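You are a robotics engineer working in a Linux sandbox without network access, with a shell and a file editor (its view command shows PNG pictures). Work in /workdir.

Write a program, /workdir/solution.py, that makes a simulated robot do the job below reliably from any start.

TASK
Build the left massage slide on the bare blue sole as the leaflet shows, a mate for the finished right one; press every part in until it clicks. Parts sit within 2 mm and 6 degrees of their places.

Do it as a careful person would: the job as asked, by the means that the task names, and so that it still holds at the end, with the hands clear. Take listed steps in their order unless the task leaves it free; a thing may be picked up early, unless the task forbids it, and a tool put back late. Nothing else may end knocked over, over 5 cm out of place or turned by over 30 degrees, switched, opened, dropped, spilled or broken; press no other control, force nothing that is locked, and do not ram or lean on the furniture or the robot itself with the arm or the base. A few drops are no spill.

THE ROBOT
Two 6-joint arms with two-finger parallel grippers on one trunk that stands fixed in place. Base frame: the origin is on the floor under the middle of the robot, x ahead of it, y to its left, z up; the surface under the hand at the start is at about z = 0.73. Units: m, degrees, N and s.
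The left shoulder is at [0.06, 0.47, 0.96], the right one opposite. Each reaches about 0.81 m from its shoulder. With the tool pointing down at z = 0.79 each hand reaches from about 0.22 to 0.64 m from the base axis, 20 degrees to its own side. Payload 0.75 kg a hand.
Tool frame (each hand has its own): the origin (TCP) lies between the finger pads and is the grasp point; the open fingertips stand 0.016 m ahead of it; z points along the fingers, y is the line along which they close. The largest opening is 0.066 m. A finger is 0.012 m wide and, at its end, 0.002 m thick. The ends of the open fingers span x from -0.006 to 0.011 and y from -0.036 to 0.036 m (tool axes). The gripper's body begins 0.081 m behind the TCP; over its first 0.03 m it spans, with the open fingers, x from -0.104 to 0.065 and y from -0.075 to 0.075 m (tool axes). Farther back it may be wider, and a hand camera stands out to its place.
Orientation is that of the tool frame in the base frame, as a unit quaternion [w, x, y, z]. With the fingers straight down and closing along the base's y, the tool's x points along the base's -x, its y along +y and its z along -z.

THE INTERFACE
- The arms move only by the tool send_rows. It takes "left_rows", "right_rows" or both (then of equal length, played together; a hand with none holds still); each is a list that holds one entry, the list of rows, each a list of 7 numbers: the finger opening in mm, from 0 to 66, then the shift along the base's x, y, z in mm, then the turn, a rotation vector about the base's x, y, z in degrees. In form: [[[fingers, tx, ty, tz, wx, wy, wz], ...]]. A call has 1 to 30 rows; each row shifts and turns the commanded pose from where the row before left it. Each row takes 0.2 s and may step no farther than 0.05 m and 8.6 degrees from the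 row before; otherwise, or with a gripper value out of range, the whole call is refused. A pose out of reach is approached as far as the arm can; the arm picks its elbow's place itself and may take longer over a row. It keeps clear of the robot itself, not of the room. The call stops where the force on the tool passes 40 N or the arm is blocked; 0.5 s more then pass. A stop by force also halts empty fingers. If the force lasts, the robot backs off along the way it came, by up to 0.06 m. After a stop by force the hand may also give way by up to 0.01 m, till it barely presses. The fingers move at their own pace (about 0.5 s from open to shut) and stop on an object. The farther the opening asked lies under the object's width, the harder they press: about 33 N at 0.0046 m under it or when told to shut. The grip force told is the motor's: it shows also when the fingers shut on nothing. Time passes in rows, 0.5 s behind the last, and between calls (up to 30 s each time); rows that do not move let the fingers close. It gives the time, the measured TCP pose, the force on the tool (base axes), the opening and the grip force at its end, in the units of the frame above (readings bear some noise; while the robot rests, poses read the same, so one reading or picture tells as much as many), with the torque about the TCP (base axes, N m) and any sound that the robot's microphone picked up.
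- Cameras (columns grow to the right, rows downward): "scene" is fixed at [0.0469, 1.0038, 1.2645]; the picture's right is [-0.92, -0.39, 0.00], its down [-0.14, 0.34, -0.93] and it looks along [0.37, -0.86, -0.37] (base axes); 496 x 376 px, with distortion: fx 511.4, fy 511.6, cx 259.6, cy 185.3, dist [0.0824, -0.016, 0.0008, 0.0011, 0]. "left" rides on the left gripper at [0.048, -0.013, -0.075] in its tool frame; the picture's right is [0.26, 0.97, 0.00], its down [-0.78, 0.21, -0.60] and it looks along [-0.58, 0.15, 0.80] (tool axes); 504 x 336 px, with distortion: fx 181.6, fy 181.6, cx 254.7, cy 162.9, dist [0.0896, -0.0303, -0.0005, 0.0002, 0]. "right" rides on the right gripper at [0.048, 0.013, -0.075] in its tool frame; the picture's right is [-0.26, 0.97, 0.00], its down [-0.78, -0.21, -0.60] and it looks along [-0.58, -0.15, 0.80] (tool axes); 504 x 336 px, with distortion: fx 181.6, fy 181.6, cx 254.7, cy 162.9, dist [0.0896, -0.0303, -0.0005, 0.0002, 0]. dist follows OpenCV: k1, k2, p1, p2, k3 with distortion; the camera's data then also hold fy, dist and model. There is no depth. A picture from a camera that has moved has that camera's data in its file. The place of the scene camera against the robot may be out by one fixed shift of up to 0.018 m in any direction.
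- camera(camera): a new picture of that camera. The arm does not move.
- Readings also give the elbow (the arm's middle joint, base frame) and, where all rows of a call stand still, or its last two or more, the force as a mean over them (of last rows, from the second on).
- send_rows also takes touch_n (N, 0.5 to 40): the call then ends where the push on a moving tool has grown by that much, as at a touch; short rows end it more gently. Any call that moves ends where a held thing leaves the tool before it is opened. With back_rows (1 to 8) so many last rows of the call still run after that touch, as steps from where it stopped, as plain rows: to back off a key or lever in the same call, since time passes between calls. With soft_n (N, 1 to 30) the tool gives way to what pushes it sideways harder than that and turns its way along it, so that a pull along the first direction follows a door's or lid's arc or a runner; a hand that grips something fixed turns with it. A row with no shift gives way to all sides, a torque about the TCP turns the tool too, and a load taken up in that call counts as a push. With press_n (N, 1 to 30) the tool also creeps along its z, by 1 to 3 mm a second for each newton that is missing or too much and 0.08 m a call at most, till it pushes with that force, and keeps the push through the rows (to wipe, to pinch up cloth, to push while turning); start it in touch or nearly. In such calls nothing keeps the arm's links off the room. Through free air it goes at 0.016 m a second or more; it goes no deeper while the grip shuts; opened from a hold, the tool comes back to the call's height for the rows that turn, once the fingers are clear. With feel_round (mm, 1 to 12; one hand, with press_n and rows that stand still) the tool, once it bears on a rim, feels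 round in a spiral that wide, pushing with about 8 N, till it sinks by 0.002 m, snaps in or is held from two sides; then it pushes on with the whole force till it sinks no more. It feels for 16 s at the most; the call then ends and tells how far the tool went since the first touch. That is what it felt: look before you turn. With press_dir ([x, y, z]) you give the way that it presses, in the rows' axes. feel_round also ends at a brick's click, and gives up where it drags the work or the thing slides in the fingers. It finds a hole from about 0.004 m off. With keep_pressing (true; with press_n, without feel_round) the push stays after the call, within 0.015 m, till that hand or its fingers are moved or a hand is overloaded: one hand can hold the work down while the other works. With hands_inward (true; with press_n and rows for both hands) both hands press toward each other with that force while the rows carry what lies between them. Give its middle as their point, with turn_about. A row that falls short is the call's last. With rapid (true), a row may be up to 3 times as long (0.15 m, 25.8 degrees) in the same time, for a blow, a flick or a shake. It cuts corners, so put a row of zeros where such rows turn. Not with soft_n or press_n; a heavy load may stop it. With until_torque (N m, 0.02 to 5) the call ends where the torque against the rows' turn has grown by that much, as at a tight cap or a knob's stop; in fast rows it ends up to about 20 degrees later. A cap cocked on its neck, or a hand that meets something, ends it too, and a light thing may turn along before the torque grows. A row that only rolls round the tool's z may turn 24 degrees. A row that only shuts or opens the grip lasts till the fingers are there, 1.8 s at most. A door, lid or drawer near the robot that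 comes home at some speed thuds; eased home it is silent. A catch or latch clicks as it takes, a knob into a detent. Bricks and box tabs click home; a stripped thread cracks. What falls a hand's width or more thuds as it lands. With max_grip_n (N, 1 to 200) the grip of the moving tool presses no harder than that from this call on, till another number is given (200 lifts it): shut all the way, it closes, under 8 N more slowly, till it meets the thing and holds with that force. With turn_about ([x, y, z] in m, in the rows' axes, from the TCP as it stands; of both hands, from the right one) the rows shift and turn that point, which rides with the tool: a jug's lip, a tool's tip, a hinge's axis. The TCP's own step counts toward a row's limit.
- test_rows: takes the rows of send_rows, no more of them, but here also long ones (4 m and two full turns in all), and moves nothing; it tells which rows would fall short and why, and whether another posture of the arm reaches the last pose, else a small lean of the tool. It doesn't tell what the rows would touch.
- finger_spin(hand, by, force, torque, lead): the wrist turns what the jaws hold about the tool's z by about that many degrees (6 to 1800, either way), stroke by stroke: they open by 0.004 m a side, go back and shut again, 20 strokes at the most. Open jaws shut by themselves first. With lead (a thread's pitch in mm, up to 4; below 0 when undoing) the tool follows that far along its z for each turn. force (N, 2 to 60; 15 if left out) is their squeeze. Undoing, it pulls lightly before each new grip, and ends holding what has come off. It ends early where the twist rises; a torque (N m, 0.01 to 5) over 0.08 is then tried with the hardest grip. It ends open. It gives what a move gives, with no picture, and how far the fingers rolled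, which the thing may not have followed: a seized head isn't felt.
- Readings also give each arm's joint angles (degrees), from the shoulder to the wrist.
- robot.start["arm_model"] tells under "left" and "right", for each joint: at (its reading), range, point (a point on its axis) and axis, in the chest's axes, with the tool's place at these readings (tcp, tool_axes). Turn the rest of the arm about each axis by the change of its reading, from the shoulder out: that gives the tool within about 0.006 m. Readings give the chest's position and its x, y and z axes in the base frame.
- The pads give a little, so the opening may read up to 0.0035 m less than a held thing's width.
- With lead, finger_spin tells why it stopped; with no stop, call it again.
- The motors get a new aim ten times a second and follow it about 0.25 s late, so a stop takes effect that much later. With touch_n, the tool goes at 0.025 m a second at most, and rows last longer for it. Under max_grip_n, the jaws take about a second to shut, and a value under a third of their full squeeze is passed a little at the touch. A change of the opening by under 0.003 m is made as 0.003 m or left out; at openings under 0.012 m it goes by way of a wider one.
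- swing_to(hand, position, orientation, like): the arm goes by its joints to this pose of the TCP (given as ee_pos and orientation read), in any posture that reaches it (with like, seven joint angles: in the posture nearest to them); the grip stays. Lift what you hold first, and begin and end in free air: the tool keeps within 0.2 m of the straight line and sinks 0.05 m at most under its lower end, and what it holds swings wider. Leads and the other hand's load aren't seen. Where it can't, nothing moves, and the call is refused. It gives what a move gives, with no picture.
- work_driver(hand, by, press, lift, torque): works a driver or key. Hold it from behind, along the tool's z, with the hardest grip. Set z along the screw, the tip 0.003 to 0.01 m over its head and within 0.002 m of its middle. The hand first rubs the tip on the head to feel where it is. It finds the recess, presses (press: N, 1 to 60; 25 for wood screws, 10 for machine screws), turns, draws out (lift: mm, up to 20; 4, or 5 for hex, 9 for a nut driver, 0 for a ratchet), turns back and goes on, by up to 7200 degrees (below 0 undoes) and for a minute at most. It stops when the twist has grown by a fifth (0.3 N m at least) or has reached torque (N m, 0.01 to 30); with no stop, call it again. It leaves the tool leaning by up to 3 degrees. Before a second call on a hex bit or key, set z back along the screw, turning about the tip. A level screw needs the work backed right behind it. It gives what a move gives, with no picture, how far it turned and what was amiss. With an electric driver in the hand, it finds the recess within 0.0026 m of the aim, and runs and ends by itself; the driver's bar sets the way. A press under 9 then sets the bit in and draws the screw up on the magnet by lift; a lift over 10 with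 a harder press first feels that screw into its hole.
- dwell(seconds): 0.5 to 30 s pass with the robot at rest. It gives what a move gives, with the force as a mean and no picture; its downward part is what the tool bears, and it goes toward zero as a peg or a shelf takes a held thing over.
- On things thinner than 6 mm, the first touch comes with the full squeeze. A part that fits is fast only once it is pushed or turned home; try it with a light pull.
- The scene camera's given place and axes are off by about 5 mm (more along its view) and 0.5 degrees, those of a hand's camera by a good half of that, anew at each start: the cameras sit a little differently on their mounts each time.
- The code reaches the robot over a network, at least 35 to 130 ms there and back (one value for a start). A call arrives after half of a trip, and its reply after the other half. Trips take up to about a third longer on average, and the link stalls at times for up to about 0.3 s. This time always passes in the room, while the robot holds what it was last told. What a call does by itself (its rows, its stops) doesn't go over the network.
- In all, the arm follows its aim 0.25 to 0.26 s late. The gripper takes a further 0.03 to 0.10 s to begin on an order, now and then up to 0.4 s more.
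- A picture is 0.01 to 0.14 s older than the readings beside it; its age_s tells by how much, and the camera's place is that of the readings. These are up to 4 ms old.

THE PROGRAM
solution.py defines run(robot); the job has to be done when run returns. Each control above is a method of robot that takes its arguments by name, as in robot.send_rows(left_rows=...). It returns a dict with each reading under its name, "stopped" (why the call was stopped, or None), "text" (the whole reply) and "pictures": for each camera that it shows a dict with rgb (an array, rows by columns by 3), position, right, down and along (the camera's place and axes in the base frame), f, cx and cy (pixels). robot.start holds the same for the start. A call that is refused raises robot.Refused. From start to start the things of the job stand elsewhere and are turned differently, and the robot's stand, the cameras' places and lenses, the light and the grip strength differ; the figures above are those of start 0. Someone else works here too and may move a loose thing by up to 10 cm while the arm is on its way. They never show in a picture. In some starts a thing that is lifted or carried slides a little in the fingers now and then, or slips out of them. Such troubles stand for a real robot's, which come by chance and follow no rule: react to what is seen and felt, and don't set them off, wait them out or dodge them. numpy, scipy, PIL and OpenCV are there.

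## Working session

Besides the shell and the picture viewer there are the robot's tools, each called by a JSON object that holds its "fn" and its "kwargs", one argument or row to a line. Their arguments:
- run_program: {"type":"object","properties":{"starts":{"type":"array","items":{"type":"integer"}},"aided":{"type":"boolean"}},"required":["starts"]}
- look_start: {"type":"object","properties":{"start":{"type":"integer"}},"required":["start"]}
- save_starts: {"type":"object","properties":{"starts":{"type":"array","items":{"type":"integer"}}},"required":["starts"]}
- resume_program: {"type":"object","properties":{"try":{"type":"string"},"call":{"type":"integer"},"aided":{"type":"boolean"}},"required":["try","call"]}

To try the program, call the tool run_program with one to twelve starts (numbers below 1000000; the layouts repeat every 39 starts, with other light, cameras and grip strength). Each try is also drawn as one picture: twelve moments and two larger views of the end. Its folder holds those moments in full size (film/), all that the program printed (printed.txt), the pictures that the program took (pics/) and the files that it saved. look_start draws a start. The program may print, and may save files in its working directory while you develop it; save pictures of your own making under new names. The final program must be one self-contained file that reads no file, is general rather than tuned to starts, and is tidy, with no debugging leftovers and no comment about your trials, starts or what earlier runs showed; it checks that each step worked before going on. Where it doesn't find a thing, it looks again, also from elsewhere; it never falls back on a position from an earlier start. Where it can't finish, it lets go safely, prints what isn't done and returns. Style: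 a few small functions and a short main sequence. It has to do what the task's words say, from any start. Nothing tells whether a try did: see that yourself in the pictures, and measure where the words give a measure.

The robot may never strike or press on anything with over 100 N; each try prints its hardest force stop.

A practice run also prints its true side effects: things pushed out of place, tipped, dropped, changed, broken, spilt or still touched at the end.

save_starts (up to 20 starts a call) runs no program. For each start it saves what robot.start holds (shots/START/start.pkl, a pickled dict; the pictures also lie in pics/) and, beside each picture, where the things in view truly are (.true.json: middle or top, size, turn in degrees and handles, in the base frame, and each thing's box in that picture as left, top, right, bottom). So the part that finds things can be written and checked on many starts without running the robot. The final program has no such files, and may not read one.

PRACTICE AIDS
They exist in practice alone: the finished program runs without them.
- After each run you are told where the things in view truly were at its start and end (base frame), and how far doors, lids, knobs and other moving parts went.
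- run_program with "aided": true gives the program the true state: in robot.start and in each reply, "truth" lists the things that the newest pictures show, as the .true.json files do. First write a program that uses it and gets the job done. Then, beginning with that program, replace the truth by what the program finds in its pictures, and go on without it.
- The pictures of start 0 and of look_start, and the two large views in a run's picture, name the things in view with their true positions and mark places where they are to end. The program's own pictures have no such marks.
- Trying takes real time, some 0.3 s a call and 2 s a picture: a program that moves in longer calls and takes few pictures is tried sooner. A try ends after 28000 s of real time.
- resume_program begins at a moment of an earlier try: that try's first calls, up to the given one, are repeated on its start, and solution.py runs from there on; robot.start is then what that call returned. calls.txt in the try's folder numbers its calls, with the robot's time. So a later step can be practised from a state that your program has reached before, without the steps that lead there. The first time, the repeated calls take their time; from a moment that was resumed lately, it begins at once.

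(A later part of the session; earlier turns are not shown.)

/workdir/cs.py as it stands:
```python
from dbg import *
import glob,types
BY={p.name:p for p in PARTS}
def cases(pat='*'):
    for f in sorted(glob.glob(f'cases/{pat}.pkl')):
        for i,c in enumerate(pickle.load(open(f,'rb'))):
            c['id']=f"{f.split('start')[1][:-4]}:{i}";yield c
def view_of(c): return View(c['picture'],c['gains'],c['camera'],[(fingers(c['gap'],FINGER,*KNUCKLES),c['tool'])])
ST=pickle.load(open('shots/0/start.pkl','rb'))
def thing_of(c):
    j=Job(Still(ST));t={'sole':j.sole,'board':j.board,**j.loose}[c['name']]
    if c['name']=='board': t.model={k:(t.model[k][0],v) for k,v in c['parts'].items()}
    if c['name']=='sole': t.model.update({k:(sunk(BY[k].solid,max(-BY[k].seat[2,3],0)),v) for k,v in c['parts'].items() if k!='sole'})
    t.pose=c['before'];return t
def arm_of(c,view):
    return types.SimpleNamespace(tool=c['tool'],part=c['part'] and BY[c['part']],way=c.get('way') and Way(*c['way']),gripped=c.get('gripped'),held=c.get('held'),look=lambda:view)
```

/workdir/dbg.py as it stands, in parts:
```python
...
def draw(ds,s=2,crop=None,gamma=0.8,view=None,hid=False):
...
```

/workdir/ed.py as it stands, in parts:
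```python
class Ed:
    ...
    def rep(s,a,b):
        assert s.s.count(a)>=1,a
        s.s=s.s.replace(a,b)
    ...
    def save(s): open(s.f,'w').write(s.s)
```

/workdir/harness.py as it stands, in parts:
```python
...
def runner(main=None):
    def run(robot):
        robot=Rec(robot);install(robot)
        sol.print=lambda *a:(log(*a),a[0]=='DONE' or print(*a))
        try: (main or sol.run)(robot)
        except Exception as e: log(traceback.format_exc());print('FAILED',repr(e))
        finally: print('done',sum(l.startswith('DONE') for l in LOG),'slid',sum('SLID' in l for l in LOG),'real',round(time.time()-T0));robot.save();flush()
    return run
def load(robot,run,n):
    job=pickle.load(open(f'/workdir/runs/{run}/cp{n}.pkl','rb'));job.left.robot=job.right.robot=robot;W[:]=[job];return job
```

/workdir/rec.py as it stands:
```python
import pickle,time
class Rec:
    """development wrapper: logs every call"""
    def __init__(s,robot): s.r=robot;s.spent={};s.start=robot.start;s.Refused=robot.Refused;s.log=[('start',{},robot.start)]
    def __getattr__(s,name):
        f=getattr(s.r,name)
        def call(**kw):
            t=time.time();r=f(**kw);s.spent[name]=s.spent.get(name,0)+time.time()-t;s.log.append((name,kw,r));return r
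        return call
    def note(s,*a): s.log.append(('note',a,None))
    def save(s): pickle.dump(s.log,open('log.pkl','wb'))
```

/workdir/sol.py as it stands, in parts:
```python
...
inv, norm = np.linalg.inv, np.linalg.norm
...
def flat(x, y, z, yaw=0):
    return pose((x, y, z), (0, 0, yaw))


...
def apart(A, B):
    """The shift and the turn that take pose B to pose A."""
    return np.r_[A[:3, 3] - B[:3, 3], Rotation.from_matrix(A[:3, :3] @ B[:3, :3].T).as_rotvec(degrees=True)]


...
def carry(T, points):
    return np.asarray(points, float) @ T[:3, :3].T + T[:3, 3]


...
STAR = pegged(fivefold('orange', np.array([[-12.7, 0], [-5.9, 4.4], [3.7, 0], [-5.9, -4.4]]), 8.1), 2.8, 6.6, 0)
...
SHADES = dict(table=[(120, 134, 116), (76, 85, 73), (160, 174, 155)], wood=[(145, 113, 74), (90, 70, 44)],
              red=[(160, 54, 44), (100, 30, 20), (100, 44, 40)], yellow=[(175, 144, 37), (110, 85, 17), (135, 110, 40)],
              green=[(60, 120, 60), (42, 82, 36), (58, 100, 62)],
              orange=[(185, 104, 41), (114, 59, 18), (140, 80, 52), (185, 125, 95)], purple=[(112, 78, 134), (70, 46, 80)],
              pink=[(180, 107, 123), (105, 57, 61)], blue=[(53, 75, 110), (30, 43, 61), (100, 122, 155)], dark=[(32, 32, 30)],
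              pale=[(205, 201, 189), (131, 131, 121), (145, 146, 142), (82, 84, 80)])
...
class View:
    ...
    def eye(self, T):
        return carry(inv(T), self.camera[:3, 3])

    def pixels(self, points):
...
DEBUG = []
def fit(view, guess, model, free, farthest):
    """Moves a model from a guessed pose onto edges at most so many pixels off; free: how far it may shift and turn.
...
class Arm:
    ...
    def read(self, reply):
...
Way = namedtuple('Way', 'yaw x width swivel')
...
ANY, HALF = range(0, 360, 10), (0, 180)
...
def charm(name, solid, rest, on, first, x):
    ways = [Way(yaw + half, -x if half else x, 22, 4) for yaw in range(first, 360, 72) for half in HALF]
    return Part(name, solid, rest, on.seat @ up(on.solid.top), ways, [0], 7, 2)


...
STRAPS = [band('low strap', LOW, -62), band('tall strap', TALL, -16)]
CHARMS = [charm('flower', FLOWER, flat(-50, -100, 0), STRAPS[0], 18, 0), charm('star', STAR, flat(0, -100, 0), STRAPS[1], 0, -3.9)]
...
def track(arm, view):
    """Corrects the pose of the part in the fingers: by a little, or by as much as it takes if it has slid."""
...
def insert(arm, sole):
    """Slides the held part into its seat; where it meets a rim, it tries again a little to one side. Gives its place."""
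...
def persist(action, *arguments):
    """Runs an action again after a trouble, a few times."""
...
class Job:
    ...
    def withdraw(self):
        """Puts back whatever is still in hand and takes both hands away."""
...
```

```bash
cd /workdir && cat ed.py && cat harness.py && cat tab.py && cat q17.py && ls cases | head -50 && cat solution.py
```

```text
class Ed:
    def __init__(s,f='/workdir/sol.py'): s.f=f;s.s=open(f).read()
    def rep(s,a,b):
        assert s.s.count(a)>=1,a
        s.s=s.s.replace(a,b)
    def between(s,a,b,new):
        i=s.s.index(a);j=s.s.index(b,i+1) if b else len(s.s);s.s=s.s[:i]+new+s.s[j:]
    def save(s): open(s.f,'w').write(s.s)
"""development only: logs, debug pictures and check points round sol.py"""
import sys,pickle,os,time,traceback,glob
sys.path.insert(0,'/workdir')
from dbg import *
from rec import Rec
import sol
LOG=[];N=[0];W=[];T0=time.time()
def log(*a): LOG.append(' '.join(map(str,a)))
def r1(x): return ' '.join(f'{v:.1f}' for v in np.ravel(x))
def wrap(obj,name,after=None,before=None):
    f=getattr(obj,name)
    def g(*a,**k):
        if before: before(*a,**k)
        r=f(*a,**k)
        if after: after(r,*a,**k)
        return r
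    setattr(obj,name,g)
def sup(d): return np.mean(d['seen']&(abs(d['r'])<1))
def shot(tag,Ts):
    if not sol.DEBUG: return ''
    N[0]+=1;v=sol.DEBUG[-1]['view'];al=[d for d in sol.DEBUG if d['view'] is v]
    ds=[d for d in al if any(d['T'] is T or np.allclose(d['T'],T) for T in Ts)][-1:] or [max(al,key=sup)]
    ds=[d for d in al if d.get('held')]+ds
    cv2.imwrite(f'd{N[0]:03d}_{tag}.jpg'.replace(' ','').replace(',','_'),draw(ds),[1,85])
    out=' '.join(f"[{sup(d):.2f} n{len(d['r'])}]" for d in ds);sol.DEBUG.clear();return f'd{N[0]} {out}'
def rel(arm):
    if arm.part and W: return vec(inv(W[0].sole.pose@arm.part.seat)@arm.tool@arm.held)
def flush(): open('log.txt','w').write('\n'.join(LOG)+'\n')
def install(robot):
    f=sol.observe
    def observe(arm,thing,*a,**k):
        try: return f(arm,thing,*a,**k)
        finally: log('  see',thing.name,r1(xyzyaw(thing.pose)),shot(thing.name,[thing.pose]),*(['rel',r1(rel(arm)),'| slip',r1(vec(inv(arm.g0)@arm.held))] if arm.part else []))
    sol.observe=observe
    def tracked(r,arm,view):
        ds=[d for d in sol.DEBUG if d['view'] is view]
        if ds:
            slid=arm.gripped is not arm.g1;arm.g1=arm.gripped
            (max(ds,key=sup) if slid else ds[0])['held']=True
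            if slid: log('  SLID',[round(sup(d),2) for d in ds])
    wrap(sol,'track',tracked)
    wrap(sol,'realign',lambda r,v,b,m,n:log('  turn',n,r1(yaw_of(m[n][1]))))
    def taken(r,arm,*a): arm.g0=arm.g1=arm.gripped
    wrap(sol,'take',taken)
    wrap(sol,'match',lambda r,v,t,*a:log('  match',t.name,round(r[0],2),r1(xyzyaw(r[1])),shot('match'+t.name,[r[1]])))
    def state(arm):
        x=[l for l in arm.reply['text'].split('\n') if not l.startswith(('left_','right_','chest','time','left joints allow','right joints allow'))]
        e=rel(arm);return (r1(e[:3]) if e is not None else 'tcp '+r1(arm.tool[:3,3]))+f' F{arm.force[2]:.0f} '+' '.join(x)[:200]
    def nudge(r,arm,*a,**k):
        if LOG[-1].startswith('    nudge'): LOG[-1]+='| '+state(arm)
        else: log('    nudge',state(arm))
    wrap(Arm,'nudge',nudge)
    def push(r,arm,f,*a,**k):
        if LOG[-1].startswith('    push'): LOG[-1]+=f'| {f[2]:.0f}: '+state(arm)
        else: log(f'    push {f[2]:.0f}:',state(arm))
    wrap(Arm,'push',push)
    def follow(r,arm,t,*a,**k):
        s=state(arm);e=apart(arm.tool,t[-1])
        if norm(e[:3])>14 or norm(e[3:])>4 or arm.force[2]>7.5 or not s.endswith(' '): log('    follow err',r1(e),s,'q',r1(arm.q))
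    wrap(Arm,'follow',follow)
    wrap(Arm,'travel',lambda r,arm,t,*a:follow(r,arm,[t]))
    wrap(Arm,'read',lambda r,arm,x:x.get('stopped') and log('    STOPPED',x['stopped'],'|',state(arm),'gap',round(arm.gap,1)))
    wrap(Arm,'calibrate',lambda r,arm:log('  calibrate',arm.side,r1(vec(arm.mount))))
    wrap(Arm,'grip',lambda r,arm,o,**k:log('    grip',round(o),'gap',round(arm.gap,1),state(arm)))
    wrap(sol,'plan',lambda r,arm,part,places,*a,**k:log('plan',part.name,'w',r[0].width,'tilt',round(np.degrees(np.arcsin(norm(r[1][:2,2])))),'q',r1(arm.posture(places[0]@r[1]))))
    wrap(sol,'stand_up',before=lambda *a:log('STAND UP'))
    wrap(sol,'set_down',before=lambda arm,T:log('  set down',r1(xyzyaw(T)),'q',r1(arm.posture(T@inv(arm.held)))))
    def checkpoint(action,*a):
        job=action.__self__;W[:]=[job];n=sum(e[0] not in('start','note') for e in robot.log)
        job.left.robot=job.right.robot=None;pickle.dump(job,open(f'cp{n}.pkl','wb'));job.left.robot=job.right.robot=robot
        log('==',action.__name__,getattr(a[0],'name','') if a else '','after call',n,'real',round(time.time()-T0),'offsets',r1(job.left.offset),'|',r1(job.right.offset));flush()
    wrap(sol,'persist',before=checkpoint)
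def runner(main=None):
    def run(robot):
        robot=Rec(robot);install(robot)
        sol.print=lambda *a:(log(*a),a[0]=='DONE' or print(*a))
        try: (main or sol.run)(robot)
        except Exception as e: log(traceback.format_exc());print('FAILED',repr(e))
        finally: print('done',sum(l.startswith('DONE') for l in LOG),'slid',sum('SLID' in l for l in LOG),'real',round(time.time()-T0));robot.save();flush()
    return run
def load(robot,run,n):
    job=pickle.load(open(f'/workdir/runs/{run}/cp{n}.pkl','rb'));job.left.robot=job.right.robot=robot;W[:]=[job];return job
import sys,re,glob
import numpy as np
def parts(f):
    cur=None
    for l in open(f):
        if l.startswith('plan'):
            m=re.match(r'plan (.*) w (\d+) tilt (\d+) q (.*)',l)
            if cur and cur['tries']: yield cur
            cur=dict(name=m[1],w=int(m[2]),tilt=int(m[3]),q=m[4],tries=0,nudges=0,slip=[],sup=[],sole=[],F=None,z=None,done='')
        elif cur:
            if '| slip' in l:
                cur['slip'].append([float(x) for x in l.split('| slip')[1].split()[:6]]);s=re.findall(r'\[(\S+) n',l)
                if len(s)>1: cur['sup'].append(float(s[0]));cur['sole'].append(float(s[-1]))
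            elif l.startswith('    nudge') and 'tcp' not in l: cur['tries']+=1;cur['nudges']+=l.count('|')+1
            elif 'snap' in l:
                m=re.search(r'(\S+) (\S+) (\S+) F(\d+) heard',l);cur['F']=m and m[4];cur['z']=m and m.groups()[:3]
            elif l.startswith(('DONE','NOCLICK')): cur['done']=l.split()[0][0]+l.split()[-1]
    if cur and cur['tries']: yield cur
if __name__=='__main__':
  for f in sorted(glob.glob(f'runs/{sys.argv[1]}*/log.txt')):
    print(f)
    for p in parts(f):
        s=np.array(p['slip'])
        if len(sys.argv)>2 or p['tries']>1 or abs(s[:,:3]).max()>1.3 or abs(s[:,3:]).max()>1.2 or min(p['sup']+[1])<.6 or p['w']>50:
            print('  ',p['name'][:20],p['w'],p['tilt'],'tries',p['tries'],p['nudges'],'sup',p['sup'][:3],'slip',s[0].tolist(),s[2].tolist(),p['z'],p['F'],p['done'])
from cs import *
import sol,os
base=list(SHADES['orange'])
ims=[]
for run in '027_start81','029_start145','029_start148','028_start133','027_start97','032_start169','027_start100','032_start164':
    C=[c for c in pickle.load(open(f'cases/{run}.pkl','rb')) if c['kind']=='observe' and c['ctx']=='star']
    i=[k for k,c in enumerate(C) if c['part']=='star'][0]
    for extra in [],[(225,190,172)],[(225,190,172),(245,220,205)]:
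        SHADES['orange']=base+extra
        c=C[i-1];v=view_of(c);th=thing_of(c);sol.DEBUG.clear()
        realign(v,c['after'],th.model,'star');out=f"{run} {len(extra)} realign {max(np.sum(d['seen']&(abs(d['r'])<1))/(len(d['r'])+5) for d in sol.DEBUG):.2f} {yaw_of(th.model['star'][1]):5.1f} |"
        g=g0=C[i]['gripped']
        for c in [c for c in C[i:] if c['part']=='star'][:4]:
            v=view_of(c);a=arm_of(c,v);a.gripped=g;sol.DEBUG.clear();track(a,v);slid=a.gripped is not g;g=a.gripped
            ss=[np.sum(d['seen']&(abs(d['r'])<1))/(len(d['r'])+5) for d in sol.DEBUG];k=int(np.argmax(ss)) if slid else 0
            out+=f" {ss[k]:.2f}{'S' if slid else ' '}{yaw_of(inv(g0)@a.held):5.1f}"
        print(out,flush=True)
        if run in('027_start81','029_start148','028_start133'):
            u,w=v.pixels(carry(a.tool@a.held,[[0,0,3]]))[0].astype(int)
            f=f'v/t{len(ims)}.png';cv2.imwrite(f,draw(sol.DEBUG[k],5,crop=(u-36,w-30,u+36,w+27)));ims.append(f)
mont(ims,3,1)
027_start100.pkl
027_start114.pkl
027_start78.pkl
027_start81.pkl
027_start86.pkl
027_start90.pkl
027_start97.pkl
027_start98.pkl
028_start123.pkl
028_start126.pkl
028_start128.pkl
028_start132.pkl
028_start133.pkl
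028_start134.pkl
028_start135.pkl
028_start138.pkl
028_start140.pkl
028_start141.pkl
028_start142.pkl
028_start143.pkl
029_start134.pkl
029_start140.pkl
029_start145.pkl
029_start146.pkl
029_start148.pkl
029_start150.pkl
029_start151.pkl
029_start152.pkl
029_start155.pkl
029_start157.pkl
029_start158.pkl
029_start160.pkl
032_start134.pkl
032_start150.pkl
032_start155.pkl
032_start161.pkl
032_start162.pkl
032_start163.pkl
032_start164.pkl
032_start165.pkl
032_start166.pkl
032_start167.pkl
032_start168.pkl
032_start169.pkl
import sys; sys.path.insert(0,'/workdir')
import harness, sol
from sol import *
def main(robot):
    job=Job(robot)
    sol.persist(job.survey)
    for part in STRAPS+CHARMS:
        sol.persist(job.mount,part)
    job.withdraw()
run=harness.runner(main)
```

```bash
cd /workdir && cat collect.py && cat cs.py && cat q13.py && cat q16.py && ls
```

```text
"""replays a logged try through the version of sol that made it and keeps every observation"""
import sys,pickle,importlib,copy,numpy as np,glob,os
S=importlib.import_module(sys.argv[1])
class Replay:
    class Refused(Exception): pass
    def __init__(s,L): s.L=[e for e in L if e[0]!='note'];s.i=1;s.start=L[0][2]
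    def __getattr__(s,name):
        def call(**kw):
            n,k,r=s.L[s.i];assert n==name,(n,name,s.i);s.i+=1;return r
        return call
C=[];last=[None];ctx=['']
look=S.Arm.look
def lk(a,*p):
    v=look(a,*p);last[0]=dict(picture=v.lens,gains=a.gains,camera=v.camera,gap=a.gap,tool=a.tool.copy(),side=a.side,call=a.robot.i);return v
S.Arm.look=lk
ob=S.observe
def observe(arm,thing,wanted=None):
    c=dict(kind='observe',name=thing.name,parts={k:v[1] for k,v in thing.model.items()},before=thing.pose,part=arm.part and arm.part.name,way=arm.way and tuple(arm.way),gripped=arm.gripped,ctx=ctx[0],ok=False,wanted=wanted and wanted.name)
    try: ob(arm,thing,wanted);c['ok']=True
    finally: c.update(last[0],after=thing.pose,held=arm.held);C.append(c);S.DEBUG.clear()
S.observe=observe
mt=S.match
def match(view,thing,*a):
    r=mt(view,thing,*a)
    C.append(dict(last[0],kind='find',name=thing.name,parts={k:v[1] for k,v in thing.model.items()},before=thing.pose,after=r[1],sup=r[0],part=None,ctx=ctx[0],ok=r[0]>.72));S.DEBUG.clear()
    return r
S.match=match
mo=S.Job.mount
def mount(j,p): ctx[0]=p.name;mo(j,p)
S.Job.mount=mount
S.print=lambda *a:None
os.makedirs('cases',exist_ok=True)
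for run in sys.argv[2:]:
    C.clear();ctx[0]=''
    try: S.run(Replay(pickle.load(open(f'{run}/log.pkl','rb'))))
    except (AssertionError,IndexError) as e: print('diverged',e)
    pickle.dump(C,open(f'cases/{os.path.basename(run)}.pkl','wb'));print(run,len(C),flush=True)
from dbg import *
import glob,types
BY={p.name:p for p in PARTS}
def cases(pat='*'):
    for f in sorted(glob.glob(f'cases/{pat}.pkl')):
        for i,c in enumerate(pickle.load(open(f,'rb'))):
            c['id']=f"{f.split('start')[1][:-4]}:{i}";yield c
def view_of(c): return View(c['picture'],c['gains'],c['camera'],[(fingers(c['gap'],FINGER,*KNUCKLES),c['tool'])])
ST=pickle.load(open('shots/0/start.pkl','rb'))
def thing_of(c):
    j=Job(Still(ST));t={'sole':j.sole,'board':j.board,**j.loose}[c['name']]
    if c['name']=='board': t.model={k:(t.model[k][0],v) for k,v in c['parts'].items()}
    if c['name']=='sole': t.model.update({k:(sunk(BY[k].solid,max(-BY[k].seat[2,3],0)),v) for k,v in c['parts'].items() if k!='sole'})
    t.pose=c['before'];return t
def arm_of(c,view):
    return types.SimpleNamespace(tool=c['tool'],part=c['part'] and BY[c['part']],way=c.get('way') and Way(*c['way']),gripped=c.get('gripped'),held=c.get('held'),look=lambda:view)
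from cs import *
import sol,os
for f in sorted(glob.glob('cases/02[789]*.pkl')+glob.glob('cases/032*.pkl')):
    C=pickle.load(open(f,'rb'));out=os.path.basename(f)[:-4]
    last=max([i for i,c in enumerate(C) if c['part']=='star'] or [0])
    if not last: continue
    after=[c for c in C[last+1:] if c['kind']=='observe' and c['name']=='sole' and c['ok']]
    views=[(c,view_of(c)) for c in after[:3]+after[5:8]]
    for name in 'flower','star':
        H=[c for c in C if c['part']==name and c['kind']=='observe']
        B=[c for c in C if c.get('wanted')==name]
        c=H[-1];way=Way(*c['way'])
        dev=lambda G:(yaw_of(inv(G)@flat(0,0,0,90))-way.yaw-90+180)%360-180
        errs=[]
        for a,v in views:
            s,T=fit(v,a['after']@BY[name].seat,alone(sunk(BY[name].solid)),(1.5,1.5,1.5,.5,.5,10),4)
            if s>.75: errs.append(yaw_of(inv(a['after']@BY[name].seat)@T))
        sol.DEBUG.clear()
        out+=f" | {name} x{way.x:4.1f} grip {-dev(c['gripped']):5.1f} held {-dev(c['held']):5.1f} final {np.median(errs) if errs else np.nan:5.1f} n{len(errs)}"
    print(out,flush=True)
    del C,views,after,H,B
from cs import *
import sol,os,re
rows=[]
for f in sorted(glob.glob('cases/02[789]*.pkl')+glob.glob('cases/032*.pkl')):
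    C=pickle.load(open(f,'rb'));run=os.path.basename(f)[:-4]
    last=max([i for i,c in enumerate(C) if c['part']=='star'] or [0])
    if not last: continue
    after=[c for c in C[last+1:] if c['kind']=='observe' and c['name']=='sole' and c['ok']]
    name='star';c=C[last];way=Way(*c['way']);errs=[];zs=[]
    for a in after[:3]:
        s,T=fit(view_of(a),a['after']@BY[name].seat,alone(sunk(BY[name].solid)),(1.5,1.5,1.5,.5,.5,10),4)
        if s>.75: errs.append(yaw_of(inv(a['after']@BY[name].seat)@T))
    sol.DEBUG.clear()
    H=c['held'];chord=carry(H@flat(0,0,0,way.yaw),[[way.x,0,8.1],[way.x,0,0]])
    tilt=np.degrees(np.arccos(abs(H[2,2])))
    t=(15.9-chord[0,2])/(chord[1,2]-chord[0,2]);end=chord[0]+t*(chord[1]-chord[0])
    txt=open(f'runs/{run}/log.txt').read();m=re.findall(r'(\S+) (\S+) (\S+) F(\d+) heard: snap',txt[txt.rindex('mount star'):])
    L=pickle.load(open(f'runs/{run}/log.pkl','rb'));ff=np.median([r['left_finger_force'] for n,k,r in L if n=='send_rows' and r['left_finger_force']>10]);del L
    rows.append(f"{run:14s} x{way.x:4.1f} tilt {tilt:3.0f} top x{chord[0,0]:5.1f} end x{end[0]:5.1f} len {t*8.1:4.1f} gap {c['gap']:.1f} grip {ff:.0f}N snap {m[0] if m else ''} final {np.median(errs) if errs else np.nan:5.1f}")
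    print(rows[-1],flush=True);del C,after
__pycache__
a.txt
an11.py
an16.py
an16b.py
an17.py
an18.py
an19.py
an7.py
an8.py
an9.py
arm.py
b.txt
ba.py
board1.pkl
board1.py
board2.pkl
board2.py
c1.py
c1.txt
c2.py
c3.py
c4.py
cases
chk1.py
collect.py
cs.py
dbg.py
dev.py
e1.py
e2.py
e3.py
e4.py
e5.py
ed.py
fing.py
fing2.py
harness.py
lay.py
light.pkl
models0.py
mont.py
p1.py
p10.py
p11.py
p2.py
p3.py
p4.py
p5.py
p6.py
p7.py
p8.py
p9.py
ph.py
pics
q1.py
q10.py
q11.py
q12.py
q13.py
q14.py
q15.py
q16.py
q17.py
q2.py
q3.py
q4.py
q5.py
q6.py
q7.py
q8.py
q9.py
rec.py
runs
shapes.py
shots
sol.py
sol_v1.py
sol_v2.py
sol_v3.py
sol_v4.py
sol_v5.py
sol_v6.py
sole1.pkl
sole1.py
sole2.pkl
sole2.py
solenorm.py
solution.py
star_029_start145.pkl
star_029_start148.pkl
stars.pkl
start0
strap1.pkl
strap1.py
strap2.py
t1.py
t2.py
t3.py
t4.py
tab.py
v
views8.pkl
vis.py
z1.py
z2.py
z3.py
z4.py
z5.py
z6.py
z7.py
z8.py
zoom.py
```

```bash
cd /workdir && cat > e7.py <<'EOF'
from ed import Ed
e=Ed()
e.rep("""def charm(name, solid, rest, on, first, x):
    ways = [Way(yaw + half, -x if half else x, 22, 4) for yaw in range(first, 360, 72) for half in HALF]""","""def charm(name, solid, rest, on, x):
    ways = [Way(yaw + half, -x if half else x, 22, 4) for yaw in range(0, 360, 72) for half in HALF]""")
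e.rep("STRAPS[0], 18, 0), charm('star', STAR, flat(0, -100, 0), STRAPS[1], 0, -3.9)]","STRAPS[0], -2.2), charm('star', STAR, flat(0, -100, 0), STRAPS[1], -3.9)]")
e.rep("""              orange=[(185, 104, 41), (114, 59, 18), (140, 80, 52), (185, 125, 95)], purple=[(112, 78, 134), (70, 46, 80)],
              pink=[(180, 107, 123), (105, 57, 61)], blue=[(53, 75, 110), (30, 43, 61), (100, 122, 155)], dark=[(32, 32, 30)],
""","""              orange=[(185, 104, 41), (114, 59, 18), (140, 80, 52), (185, 125, 95), (225, 190, 172)],
              purple=[(112, 78, 134), (70, 46, 80)], pink=[(180, 107, 123), (105, 57, 61)],
              blue=[(53, 75, 110), (30, 43, 61), (100, 122, 155)], dark=[(32, 32, 30)],
""")
e.save()
EOF
python e7.py && diff sol.py sol_v6.py; grep -n "charm" sol_v5.py | head
cat > q18.py <<'EOF'
from cs import *
import sol,os
new=list(SHADES['orange']);old=new[:-1]
import collections
R=collections.defaultdict(list)
files=sorted(glob.glob('cases/029*.pkl')+glob.glob('cases/032*.pkl'))[int(sys.argv[1])::2]
for f in files:
    C=[c for c in pickle.load(open(f,'rb')) if c['kind']=='observe' and c['ok']]
    sel=[c for c in C if c['ctx'] in('heel cushion','low strap','tall strap','flower','toe ridge','arch pad')][::3]
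    for c in sel:
        r=[]
        for sh in old,new:
            SHADES['orange']=sh
            v=view_of(c);th=thing_of(c);sol.DEBUG.clear();hs=np.nan;H=np.eye(4)
            if c['part']:
                a=arm_of(c,v);track(a,v);hs=max(np.sum(d['seen']&(abs(d['r'])<1))/(len(d['r'])+5) for d in sol.DEBUG);H=a.held
            s,T=fit(v,c['before'],th.model,(20,20,10,4,4,5),14)
            r.append((s,T,hs,H))
        R[c['name'],c['part']].append((r[1][0]-r[0][0],norm(apart(r[1][1],r[0][1])[:3]),r[1][2]-r[0][2],norm(apart(r[1][3],r[0][3])[:3])))
    del C,sel
for k,v in R.items():
    v=np.array(v);print(k,len(v),'dsup mean %.3f min %.2f | dpos max %.2f | held dsup mean %.3f min %.2f dpos max %.2f'%(v[:,0].mean(),v[:,0].min(),v[:,1].max(),v[:,2].mean(),v[:,2].min(),v[:,3].max()))
EOF
(OMP_NUM_THREADS=1 python q18.py 0 > a.txt 2>&1 & OMP_NUM_THREADS=1 python q18.py 1 > b.txt 2>&1; wait); cat a.txt b.txt
```

```text
170,172c170,171
<               orange=[(185, 104, 41), (114, 59, 18), (140, 80, 52), (185, 125, 95), (225, 190, 172)],
<               purple=[(112, 78, 134), (70, 46, 80)], pink=[(180, 107, 123), (105, 57, 61)],
<               blue=[(53, 75, 110), (30, 43, 61), (100, 122, 155)], dark=[(32, 32, 30)],
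---
>               orange=[(185, 104, 41), (114, 59, 18), (140, 80, 52), (185, 125, 95)], purple=[(112, 78, 134), (70, 46, 80)],
>               pink=[(180, 107, 123), (105, 57, 61)], blue=[(53, 75, 110), (30, 43, 61), (100, 122, 155)], dark=[(32, 32, 30)],
583,584c582,583
< def charm(name, solid, rest, on, x):
<     ways = [Way(yaw + half, -x if half else x, 22, 4) for yaw in range(0, 360, 72) for half in HALF]
---
> def charm(name, solid, rest, on, first, x):
>     ways = [Way(yaw + half, -x if half else x, 22, 4) for yaw in range(first, 360, 72) for half in HALF]
595c594
< CHARMS = [charm('flower', FLOWER, flat(-50, -100, 0), STRAPS[0], -2.2), charm('star', STAR, flat(0, -100, 0), STRAPS[1], -3.9)]
---
> CHARMS = [charm('flower', FLOWER, flat(-50, -100, 0), STRAPS[0], 18, 0), charm('star', STAR, flat(0, -100, 0), STRAPS[1], 0, -3.9)]
582:def charm(name, solid, rest, on, x):
594:CHARMS = [charm('flower', FLOWER, flat(-50, -100, 0), STRAPS[0], -2.2), charm('star', STAR, flat(0, -100, 0), STRAPS[1], -3.9)]
655:    """Corrects the turn of a charm, which can pivot in its hole."""
Traceback (most recent call last):
  File "/workdir/q18.py", line 6, in <module>
    files=sorted(glob.glob('cases/029*.pkl')+glob.glob('cases/032*.pkl'))[int(sys.argv[1])::2]
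                                                                              ^^^
NameError: name 'sys' is not defined. Did you forget to import 'sys'?
Traceback (most recent call last):
  File "/workdir/q18.py", line 6, in <module>
    files=sorted(glob.glob('cases/029*.pkl')+glob.glob('cases/032*.pkl'))[int(sys.argv[1])::2]
                                                                              ^^^
NameError: name 'sys' is not defined. Did you forget to import 'sys'?
```

```bash
cd /workdir && sed -i 's/^import sol,os$/import sol,os,sys/' q18.py && (OMP_NUM_THREADS=1 python q18.py 0 > a.txt 2>&1 & OMP_NUM_THREADS=1 python q18.py 1 > b.txt 2>&1; wait); cat a.txt b.txt
```

```text
('heel cushion', None) 24 dsup mean 0.000 min 0.00 | dpos max 0.00 | held dsup mean nan min nan dpos max 0.00
('sole', 'heel cushion') 12 dsup mean 0.000 min 0.00 | dpos max 0.00 | held dsup mean 0.000 min 0.00 dpos max 0.00
('sole', None) 36 dsup mean 0.000 min 0.00 | dpos max 0.00 | held dsup mean nan min nan dpos max 0.00
('board', None) 57 dsup mean -0.001 min -0.04 | dpos max 0.07 | held dsup mean nan min nan dpos max 0.00
('sole', 'toe ridge') 12 dsup mean 0.000 min 0.00 | dpos max 0.00 | held dsup mean 0.001 min 0.00 dpos max 0.03
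('sole', 'arch pad') 13 dsup mean 0.000 min 0.00 | dpos max 0.00 | held dsup mean -0.003 min -0.01 dpos max 0.11
('low strap', None) 18 dsup mean 0.001 min -0.00 | dpos max 0.09 | held dsup mean nan min nan dpos max 0.00
('sole', 'low strap') 11 dsup mean 0.000 min 0.00 | dpos max 0.01 | held dsup mean -0.001 min -0.00 dpos max 0.00
('tall strap', None) 12 dsup mean -0.001 min -0.01 | dpos max 0.19 | held dsup mean nan min nan dpos max 0.00
('sole', 'tall strap') 11 dsup mean 0.000 min -0.00 | dpos max 0.01 | held dsup mean -0.002 min -0.01 dpos max 0.03
('sole', 'flower') 12 dsup mean 0.000 min -0.00 | dpos max 0.03 | held dsup mean -0.032 min -0.40 dpos max 0.14
('heel cushion', None) 24 dsup mean 0.000 min 0.00 | dpos max 0.00 | held dsup mean nan min nan dpos max 0.00
('sole', 'heel cushion') 12 dsup mean 0.000 min 0.00 | dpos max 0.00 | held dsup mean 0.000 min 0.00 dpos max 0.00
('sole', None) 36 dsup mean 0.000 min 0.00 | dpos max 0.00 | held dsup mean nan min nan dpos max 0.00
('board', None) 60 dsup mean -0.005 min -0.12 | dpos max 0.07 | held dsup mean nan min nan dpos max 0.00
('sole', 'toe ridge') 12 dsup mean 0.000 min 0.00 | dpos max 0.00 | held dsup mean 0.002 min 0.00 dpos max 0.01
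('sole', 'arch pad') 13 dsup mean -0.000 min -0.00 | dpos max 0.01 | held dsup mean -0.000 min -0.01 dpos max 0.05
('low strap', None) 12 dsup mean 0.000 min 0.00 | dpos max 0.01 | held dsup mean nan min nan dpos max 0.00
('sole', 'low strap') 12 dsup mean 0.001 min -0.00 | dpos max 0.00 | held dsup mean 0.000 min -0.00 dpos max 0.01
('tall strap', None) 12 dsup mean -0.000 min -0.00 | dpos max 0.01 | held dsup mean nan min nan dpos max 0.00
('sole', 'tall strap') 12 dsup mean -0.001 min -0.00 | dpos max 0.01 | held dsup mean -0.000 min -0.00 dpos max 0.02
('sole', 'flower') 13 dsup mean 0.001 min -0.00 | dpos max 0.02 | held dsup mean 0.002 min -0.02 dpos max 0.05
```

```bash
cd /workdir && cat > q19.py <<'EOF'
from cs import *
import sol,os,sys
O=list(SHADES['orange']);P=list(SHADES['pink'])
variants=[(O[:-1],P),(O,P),(O,P+[(220,180,185)]),(O,P+[(215,170,175)])]
files=sorted(glob.glob('cases/02[789]*.pkl')+glob.glob('cases/032*.pkl'))[int(sys.argv[1])::2]
n=0
for f in files:
    C=[c for c in pickle.load(open(f,'rb')) if c['kind']=='observe' and c['ok']]
    out=os.path.basename(f)[:-4].ljust(14)
    for name in 'flower','star':
        H=[c for c in C if c['part']==name]
        if not H: continue
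        for c in H[0],H[2]:
            out+=' |'
            ds=[]
            for o,p in variants:
                SHADES['orange'],SHADES['pink']=o,p
                v=view_of(c);a=arm_of(c,v);sol.DEBUG.clear();track(a,v)
                ss=[np.sum(d['seen']&(abs(d['r'])<1))/(len(d['r'])+5) for d in sol.DEBUG];out+=f' {max(ss):.2f}';ds.append((max(ss),sol.DEBUG[int(np.argmax(ss))],a))
            if name=='flower' and ds[0][0]-ds[1][0]>.15:
                for s,d,a in ds[:3]:
                    u,w=d['view'].pixels(carry(a.tool@a.held,[[0,0,3]]))[0].astype(int)
                    cv2.imwrite(f'v/fl{sys.argv[1]}_{n}.png',draw(d,5,crop=(u-36,w-30,u+36,w+27)));n+=1
    print(out,flush=True);del C,H
EOF
rm -f v/fl*; (OMP_NUM_THREADS=1 python q19.py 0 > a.txt 2>&1 & OMP_NUM_THREADS=1 python q19.py 1 > b.txt 2>&1; wait); cat a.txt b.txt; ls v/fl*; cat mont.py
```

```text
027_start100   | 0.89 0.89 0.90 0.90 | 0.83 0.80 0.83 0.83 | 0.80 0.86 0.86 0.86 | 0.87 0.91 0.91 0.91
027_start78    | 0.88 0.90 0.88 0.88 | 0.88 0.88 0.88 0.88 | 0.85 0.86 0.86 0.86 | 0.84 0.81 0.81 0.82
027_start86    | 0.91 0.91 0.91 0.91 | 0.91 0.91 0.91 0.91 | 0.87 0.87 0.87 0.87 | 0.87 0.82 0.82 0.82
027_start97    | 0.90 0.90 0.90 0.90 | 0.90 0.90 0.90 0.90 | 0.80 0.80 0.80 0.80 | 0.80 0.83 0.83 0.83
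028_start123   | 0.91 0.91 0.88 0.88 | 0.89 0.89 0.89 0.88 | 0.83 0.85 0.85 0.85 | 0.84 0.88 0.88 0.88
028_start128   | 0.89 0.91 0.89 0.89 | 0.91 0.91 0.91 0.91 | 0.85 0.85 0.85 0.85 | 0.88 0.88 0.88 0.88
028_start133   | 0.92 0.92 0.92 0.92 | 0.89 0.89 0.87 0.85 | 0.53 0.79 0.79 0.79 | 0.55 0.83 0.83 0.83
028_start135   | 0.90 0.90 0.90 0.90 | 0.88 0.88 0.88 0.88 | 0.90 0.90 0.90 0.90 | 0.90 0.90 0.90 0.90
028_start140  
028_start142   | 0.89 0.89 0.89 0.89 | 0.87 0.85 0.87 0.87 | 0.84 0.86 0.86 0.86 | 0.82 0.82 0.82 0.82
029_start134  
029_start145   | 0.92 0.92 0.92 0.92 | 0.87 0.89 0.87 0.87 | 0.73 0.90 0.90 0.90 | 0.77 0.92 0.90 0.90
029_start148   | 0.88 0.88 0.88 0.88 | 0.86 0.46 0.86 0.86 | 0.58 0.90 0.90 0.90 | 0.47 0.88 0.88 0.88
029_start151   | 0.90 0.90 0.88 0.88 | 0.86 0.84 0.83 0.83 | 0.82 0.89 0.89 0.86 | 0.89 0.89 0.89 0.89
029_start155   | 0.90 0.90 0.90 0.90 | 0.91 0.91 0.91 0.91 | 0.86 0.91 0.91 0.91 | 0.86 0.89 0.89 0.89
029_start158   | 0.90 0.92 0.90 0.90 | 0.87 0.87 0.87 0.87 | 0.88 0.90 0.90 0.90 | 0.88 0.82 0.83 0.83
032_start134   | 0.91 0.91 0.91 0.91 | 0.87 0.87 0.85 0.84 | 0.81 0.86 0.86 0.86 | 0.84 0.86 0.86 0.86
032_start155   | 0.86 0.84 0.80 0.82 | 0.84 0.84 0.82 0.84 | 0.83 0.89 0.89 0.89 | 0.86 0.89 0.89 0.89
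032_start162   | 0.92 0.92 0.92 0.92 | 0.90 0.90 0.90 0.90 | 0.83 0.89 0.89 0.89 | 0.88 0.92 0.92 0.92
032_start164   | 0.92 0.92 0.92 0.92 | 0.88 0.85 0.88 0.88 | 0.81 0.89 0.89 0.89 | 0.71 0.79 0.79 0.79
032_start166   | 0.91 0.91 0.91 0.91 | 0.90 0.90 0.90 0.90 | 0.92 0.92 0.93 0.93 | 0.92 0.91 0.91 0.91
032_start168   | 0.90 0.90 0.90 0.90 | 0.88 0.88 0.88 0.88 | 0.89 0.92 0.92 0.92 | 0.88 0.89 0.89 0.89
027_start114   | 0.88 0.88 0.88 0.88 | 0.86 0.88 0.86 0.86 | 0.88 0.90 0.90 0.90 | 0.88 0.89 0.89 0.89
027_start81    | 0.90 0.90 0.90 0.90 | 0.90 0.51 0.90 0.90 | 0.72 0.75 0.75 0.75 | 0.75 0.77 0.77 0.77
027_start90    | 0.92 0.92 0.92 0.92 | 0.85 0.88 0.84 0.84 | 0.83 0.83 0.83 0.83 | 0.87 0.84 0.84 0.84
027_start98    | 0.91 0.91 0.91 0.91 | 0.81 0.81 0.81 0.81 | 0.86 0.84 0.84 0.84 | 0.83 0.85 0.85 0.85
028_start126   | 0.90 0.90 0.90 0.90 | 0.90 0.90 0.88 0.88 | 0.74 0.75 0.75 0.75 | 0.85 0.88 0.88 0.88
028_start132   | 0.90 0.90 0.90 0.90 | 0.90 0.90 0.89 0.90 | 0.89 0.89 0.89 0.89 | 0.92 0.92 0.92 0.92
028_start134   | 0.80 0.80 0.80 0.82 | 0.85 0.85 0.85 0.85 | 0.85 0.90 0.90 0.90 | 0.85 0.90 0.90 0.90
028_start138   | 0.92 0.92 0.92 0.92 | 0.88 0.87 0.88 0.88 | 0.90 0.91 0.91 0.91 | 0.86 0.88 0.88 0.88
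028_start141   | 0.91 0.91 0.91 0.91 | 0.87 0.87 0.87 0.87 | 0.81 0.82 0.82 0.82 | 0.71 0.82 0.81 0.81
028_start143   | 0.89 0.89 0.89 0.89 | 0.88 0.89 0.88 0.88 | 0.92 0.93 0.92 0.92 | 0.89 0.89 0.89 0.89
029_start140   | 0.90 0.90 0.90 0.90 | 0.85 0.85 0.87 0.87 | 0.88 0.90 0.90 0.90 | 0.88 0.88 0.88 0.88
029_start146   | 0.92 0.92 0.92 0.92 | 0.85 0.89 0.85 0.84 | 0.84 0.87 0.85 0.87 | 0.86 0.87 0.87 0.87
029_start150   | 0.90 0.90 0.90 0.88 | 0.90 0.90 0.90 0.90 | 0.77 0.78 0.77 0.77 | 0.73 0.88 0.86 0.88
029_start152   | 0.92 0.92 0.92 0.92 | 0.82 0.84 0.89 0.89 | 0.90 0.92 0.92 0.92 | 0.86 0.89 0.89 0.89
029_start157   | 0.87 0.87 0.85 0.85 | 0.89 0.89 0.87 0.85 | 0.88 0.90 0.89 0.89 | 0.85 0.89 0.89 0.89
029_start160   | 0.90 0.90 0.90 0.90 | 0.90 0.90 0.90 0.90 | 0.90 0.91 0.90 0.91 | 0.86 0.85 0.85 0.85
032_start150   | 0.91 0.91 0.91 0.91 | 0.91 0.91 0.91 0.91 | 0.80 0.86 0.86 0.86 | 0.82 0.86 0.86 0.86
032_start161   | 0.83 0.85 0.83 0.83 | 0.86 0.86 0.84 0.84 | 0.85 0.86 0.86 0.86 | 0.87 0.84 0.86 0.86
032_start163   | 0.91 0.91 0.91 0.91 | 0.85 0.85 0.88 0.88 | 0.86 0.86 0.86 0.86 | 0.89 0.89 0.89 0.89
032_start165   | 0.90 0.90 0.90 0.90 | 0.85 0.85 0.85 0.85 | 0.86 0.89 0.89 0.89 | 0.89 0.89 0.88 0.88
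032_start167   | 0.91 0.91 0.91 0.91 | 0.89 0.87 0.89 0.89 | 0.84 0.91 0.91 0.91 | 0.87 0.92 0.92 0.92
032_start169   | 0.91 0.91 0.91 0.91 | 0.91 0.91 0.91 0.91 | 0.87 0.90 0.90 0.90 | 0.77 0.87 0.87 0.87
v/fl0_0.png
v/fl0_1.png
v/fl0_2.png
v/fl1_0.png
v/fl1_1.png
v/fl1_2.png
import sys,cv2,numpy as np,os
def mont(files,cols,s,out='v/m.png',crop=None,rot=False):
    ims=[]
    for f in files:
        im=cv2.imread(f) if isinstance(f,str) else f
        if crop: im=im[crop[1]:crop[3],crop[0]:crop[2]]
        if rot: im=im[::-1,::-1].copy()
        im=cv2.resize(im,None,fx=s,fy=s,interpolation=cv2.INTER_CUBIC)
        if isinstance(f,str): cv2.putText(im,os.path.basename(f),(3,14),0,0.5,(0,255,255),1)
        ims.append(im)
    H=max(i.shape[0] for i in ims);W=max(i.shape[1] for i in ims)
    ims=[cv2.copyMakeBorder(i,0,H-i.shape[0],0,W-i.shape[1],0) for i in ims]
    while len(ims)%cols: ims.append(ims[0]*0)
    cv2.imwrite(out,np.vstack([np.hstack(ims[r:r+cols]) for r in range(0,len(ims),cols)]))
if __name__=='__main__':
    mont(sys.argv[4:],int(sys.argv[1]),float(sys.argv[2]),sys.argv[3])
```

```bash
cd /workdir && cat > e8.py <<'EOF'
from ed import Ed
e=Ed()
e.rep("pink=[(180, 107, 123), (105, 57, 61)],","pink=[(180, 107, 123), (105, 57, 61), (220, 180, 185)],")
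e.rep("ways, [0], 7, 2)","ways, [0], 7, 1.5)")
e.save()
EOF
python e8.py; cp sol.py sol_v7.py; ls runs/029_start134/*.pkl | tr '\n' ' '; grep -n "==" runs/029_start134/log.txt | tail -5; tail -40 runs/029_start134/log.txt | cut -c1-220; ls runs | tail -40 | tr '\n' ' '
```

```text
runs/029_start134/cp0.pkl runs/029_start134/cp11.pkl runs/029_start134/cp124.pkl runs/029_start134/cp154.pkl runs/029_start134/cp189.pkl runs/029_start134/cp232.pkl runs/029_start134/cp266.pkl runs/029_start134/cp297.pkl runs/029_start134/cp331.pkl runs/029_start134/cp364.pkl runs/029_start134/cp395.pkl runs/029_start134/cp434.pkl runs/029_start134/cp46.pkl runs/029_start134/cp469.pkl runs/029_start134/log.pkl 153:== mount yellow stud at -28, -44 after call 331 real 975 offsets 0.7 -0.1 -0.0 -2.4 1.9 -4.0 | -0.5 -0.3 -0.2 1.9 2.4 2.3
168:== mount green stud at 20, -10 after call 364 real 1058 offsets 0.7 -0.1 0.0 -2.4 1.9 -3.9 | -0.5 -0.3 -0.2 1.9 2.4 2.3
183:== mount red stud at 20, 20 after call 395 real 1151 offsets 0.7 -0.1 0.0 -2.4 1.8 -4.0 | -0.5 -0.3 -0.2 1.9 2.4 2.3
198:== mount green stud at 20, 50 after call 434 real 1255 offsets 0.7 -0.1 0.0 -2.4 1.8 -4.0 | -0.5 -0.3 -0.2 1.9 2.4 2.3
213:== mount low strap after call 469 real 1358 offsets 0.7 -0.1 0.0 -2.4 1.8 -4.0 | -0.5 -0.3 -0.2 1.9 2.4 2.3
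  see low strap 359.7 -396.2 751.3 159.6 19.4 53.8 d120 [0.78 n388]
    nudge tcp 318.9 -367.6 762.0 F3 | tcp 318.4 -368.1 760.5 F3 | tcp 320.3 -366.3 758.8 F2 
    grip 0 gap 5.3 tcp 320.4 -366.3 758.7 F2 
  see low strap 359.7 -396.2 751.3 159.6 19.4 53.8 d121 [0.45 n112]
    push 0: tcp 320.6 -366.2 758.7 F3 
    grip 26 gap 26.1 tcp 320.7 -366.2 758.7 F1 
the low strap is not where it was: trying again
  match low strap 0.88 369.7 -384.9 758.2 158.8 20.7 53.4 d122 [0.89 n508]
STAND UP
  see low strap 358.9 -393.2 752.1 159.3 20.3 53.6 d123 [0.99 n244]
  see low strap 360.7 -393.5 746.6 158.7 20.8 53.4 d124 [0.91 n348]
  see low strap 362.7 -394.2 743.2 157.7 21.5 53.1 d125 [0.83 n367]
    nudge tcp 323.9 -363.0 757.2 F4 | tcp 324.9 -363.7 756.4 F8 
    grip 0 gap 5.9 tcp 325.0 -363.7 755.7 F5 
  see low strap 362.7 -394.2 743.2 157.7 21.5 53.1 d126 [0.53 n187]
    push 0: tcp 325.0 -363.7 755.9 F3 
    grip 26 gap 26.1 tcp 325.0 -363.6 755.9 F1 
the low strap is not where it was: trying again
  match low strap 0.88 374.3 -381.0 758.9 157.0 22.3 52.7 d127 [0.88 n518]
STAND UP
  see low strap 364.2 -387.0 752.2 157.9 21.5 53.1 d128 [1.00 n253]
  see low strap 365.2 -387.4 749.1 159.8 19.8 53.8 d129 [0.92 n371]
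  see low strap 367.8 -388.0 743.3 156.6 22.5 52.6 d130 [0.81 n354]
    nudge tcp 331.0 -356.6 757.6 F3 | tcp 330.6 -357.0 756.3 F6 | tcp 330.9 -356.9 755.8 F10 
    grip 0 gap 6.3 tcp 331.1 -357.0 754.9 F9 
  see low strap 367.8 -388.0 743.3 156.6 22.5 52.6 d131 [0.46 n197]
    push 0: tcp 331.1 -357.0 755.0 F4 
    grip 26 gap 26.4 tcp 330.1 -357.6 754.6 F1 
the low strap is not where it was: trying again
  match low strap 0.82 379.5 -372.0 757.5 161.6 18.1 54.3 d132 [0.83 n513]
STAND UP
  see low strap 368.6 -382.8 751.3 161.9 17.8 54.4 d133 [0.97 n298]
  see low strap 370.1 -382.9 749.2 164.4 15.4 55.2 d134 [0.88 n381]
  see low strap 372.4 -383.6 743.3 161.1 18.3 54.2 d135 [0.78 n367]
    nudge tcp 333.3 -355.9 756.2 F6 | tcp 333.3 -355.8 756.0 F9 
    grip 0 gap 6.6 tcp 333.2 -355.4 755.0 F7 
  see low strap 372.4 -383.6 743.3 161.1 18.3 54.2 d136 [0.59 n177]
    push 0: tcp 333.5 -355.5 755.2 F5 
    grip 26 gap 26.4 tcp 334.2 -354.8 754.4 F1 
Stopped: the low strap is not where it was. Not done: low strap, tall strap, flower, star
028_start143 029_start134 029_start140 029_start145 029_start146 029_start148 029_start150 029_start151 029_start152 029_start155 029_start157 029_start158 029_start160 030_start145 030_start148 031_start123 031_start133 031_start145 031_start148 031_start150 031_start155 032_start134 032_start150 032_start155 032_start161 032_start162 032_start163 032_start164 032_start165 032_start166 032_start167 032_start168 032_start169 033_start145 034_start145 034_start148 034_start163 034_start169 034_start81 034_start97 
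```

```bash
cd /workdir && sed -n 213,232p runs/029_start134/log.txt | cut -c1-200; cat > solution.py <<'EOF'
import sys; sys.path.insert(0,'/workdir')
import harness, sol
from sol import *
def main(robot):
    job=harness.load(robot,'029_start134',469)
    for arm in job.left,job.right: arm.read(robot.start)
    for part in STRAPS+CHARMS:
        sol.persist(job.mount,part)
    sol.persist(job.move_sole, job.home)
    job.withdraw()
run=harness.runner(main)
EOF
sed -n 465,472p runs/029_start134/calls.txt | cut -c1-150
```

```text
== mount low strap after call 469 real 1358 offsets 0.7 -0.1 0.0 -2.4 1.8 -4.0 | -0.5 -0.3 -0.2 1.9 2.4 2.3
    follow err 0.9 -2.7 16.3 -0.0 -1.5 0.8 tcp 300.9 357.3 976.3 F0  q 25.5 -16.0 123.1 -0.6 71.5 26.5
plan low strap w 34 tilt 5 q 19.9 24.5 112.8 5.5 45.9 47.7
  see low strap 389.0 -335.6 741.3 -33.1 0.3 -0.1 d100 [0.94 n544]
  see low strap 389.0 -335.6 741.3 -33.1 0.3 -0.1 d101 [0.00 n514]
the low strap is not where it was: trying again
  match low strap 0.89 347.7 -398.6 754.1 152.2 26.7 50.6 d102 [0.90 n558]
STAND UP
  see low strap 339.7 -408.5 747.6 150.6 28.1 49.9 d103 [0.98 n337]
  see low strap 341.2 -408.5 749.3 152.6 26.3 50.9 d104 [0.88 n354]
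  see low strap 342.9 -409.0 744.4 149.8 28.7 49.6 d105 [0.79 n367]
    nudge tcp 310.4 -373.3 758.0 F2 | tcp 310.1 -374.1 757.1 F4 | tcp 310.1 -373.9 756.9 F8 
    grip 0 gap 6.6 tcp 309.8 -373.9 756.1 F7 
  see low strap 342.9 -409.0 744.4 149.8 28.7 49.6 d106 [0.62 n127]
    push 0: tcp 309.7 -373.9 756.1 F5 
    grip 26 gap 25.7 tcp 309.8 -374.3 756.0 F2 
the low strap is not where it was: trying again
  match low strap 0.8 356.9 -396.8 759.1 155.9 23.3 52.2 d107 [0.81 n515]
STAND UP
  see low strap 345.5 -403.2 752.7 156.2 23.1 52.4 d108 [0.98 n237]
465 744.7 s send_rows
466 746.7 s send_rows
467 748.6 s send_rows
468 750.2 s send_rows
469 753.0 s send_rows
470 757.4 s send_rows
471 760.0 s send_rows
472 760.0 s camera
```

{"fn": "resume_program", "kwargs": {
  "try": "029_start134",
  "call": 469,
  "aided": true
}}

```text
start 134: the program ran to its end; ended at 1281 s after 293 calls; force stops 0; side effects: none; picture: runs/035_start134/film.png
truly, at the start (base frame, m): bare blue sole middle [0.475, -0.116, 0.74], turned 153.0 degrees; heel cushion middle [0.66, -0.356, 0.74], turned -164.0 degrees; arch pad middle [0.623, 0.241, 0.743], turned 178.0 degrees; toe ridge middle [0.604, 0.122, 0.742], turned 178.0 degrees; red massage stud middle [0.473, 0.266, 0.743], turned 178.0 degrees; yellow massage stud middle [0.523, 0.264, 0.743], turned 178.0 degrees; red massage stud middle [0.472, 0.216, 0.743], turned 178.0 degrees; yellow massage stud middle [0.522, 0.215, 0.743], turned 178.0 degrees; green massage stud middle [0.573, 0.263, 0.743], turned 178.0 degrees; yellow massage stud middle [0.52, 0.165, 0.743], turned 178.0 degrees; green massage stud middle [0.572, 0.213, 0.743], turned 178.0 degrees; red massage stud middle [0.47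, 0.166, 0.743], turned 178.0 degrees; green massage stud middle [0.57, 0.163, 0.743], turned 178.0 degrees; low slide strap middle [0.397, -0.337, 0.756], turned 148.0 degrees; tall slide strap middle [0.524, -0.33, 0.764], turned -169.0 degrees; flower charm middle [0.468, 0.116, 0.742], turned 178.0 degrees
truly, at the end (base frame, m): bare blue sole middle [0.469, -0.108, 0.74], turned 155.0 degrees; heel cushion middle [0.509, -0.022, 0.749], turned -174.0 degrees; arch pad middle [0.463, -0.081, 0.752], turned -25.0 degrees; toe ridge middle [0.423, -0.2, 0.751], turned 154.0 degrees; red massage stud middle [0.497, -0.096, 0.751], turned 145.0 degrees; yellow massage stud middle [0.426, -0.134, 0.751], turned -105.0 degrees; red massage stud middle [0.413, -0.162, 0.751], turned -144.0 degrees; yellow massage stud middle [0.477, -0.158, 0.751], turned 155.0 degrees; green massage stud middle [0.452, -0.146, 0.751], turned 166.0 degrees; yellow massage stud middle [0.439, -0.174, 0.751], turned -145.0 degrees; green massage stud middle [0.509, -0.069, 0.751], turned 174.0 degrees; red massage stud middle [0.464, -0.186, 0.751], turned 165.0 degrees; green massage stud middle [0.484, -0.123, 0.751], turned -164.0 degrees; low slide strap middle [0.444, -0.162, 0.767], turned 155.0 degrees; tall slide strap middle [0.463, -0.12, 0.774], turned -25.0 degrees; flower charm middle [0.443, -0.162, 0.794], turned 155.0 degrees
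the low strap is not where it was: trying again
the low strap is not where it was: trying again
the low strap is not where it was: trying again
done 4 slid 0 real 1817
```

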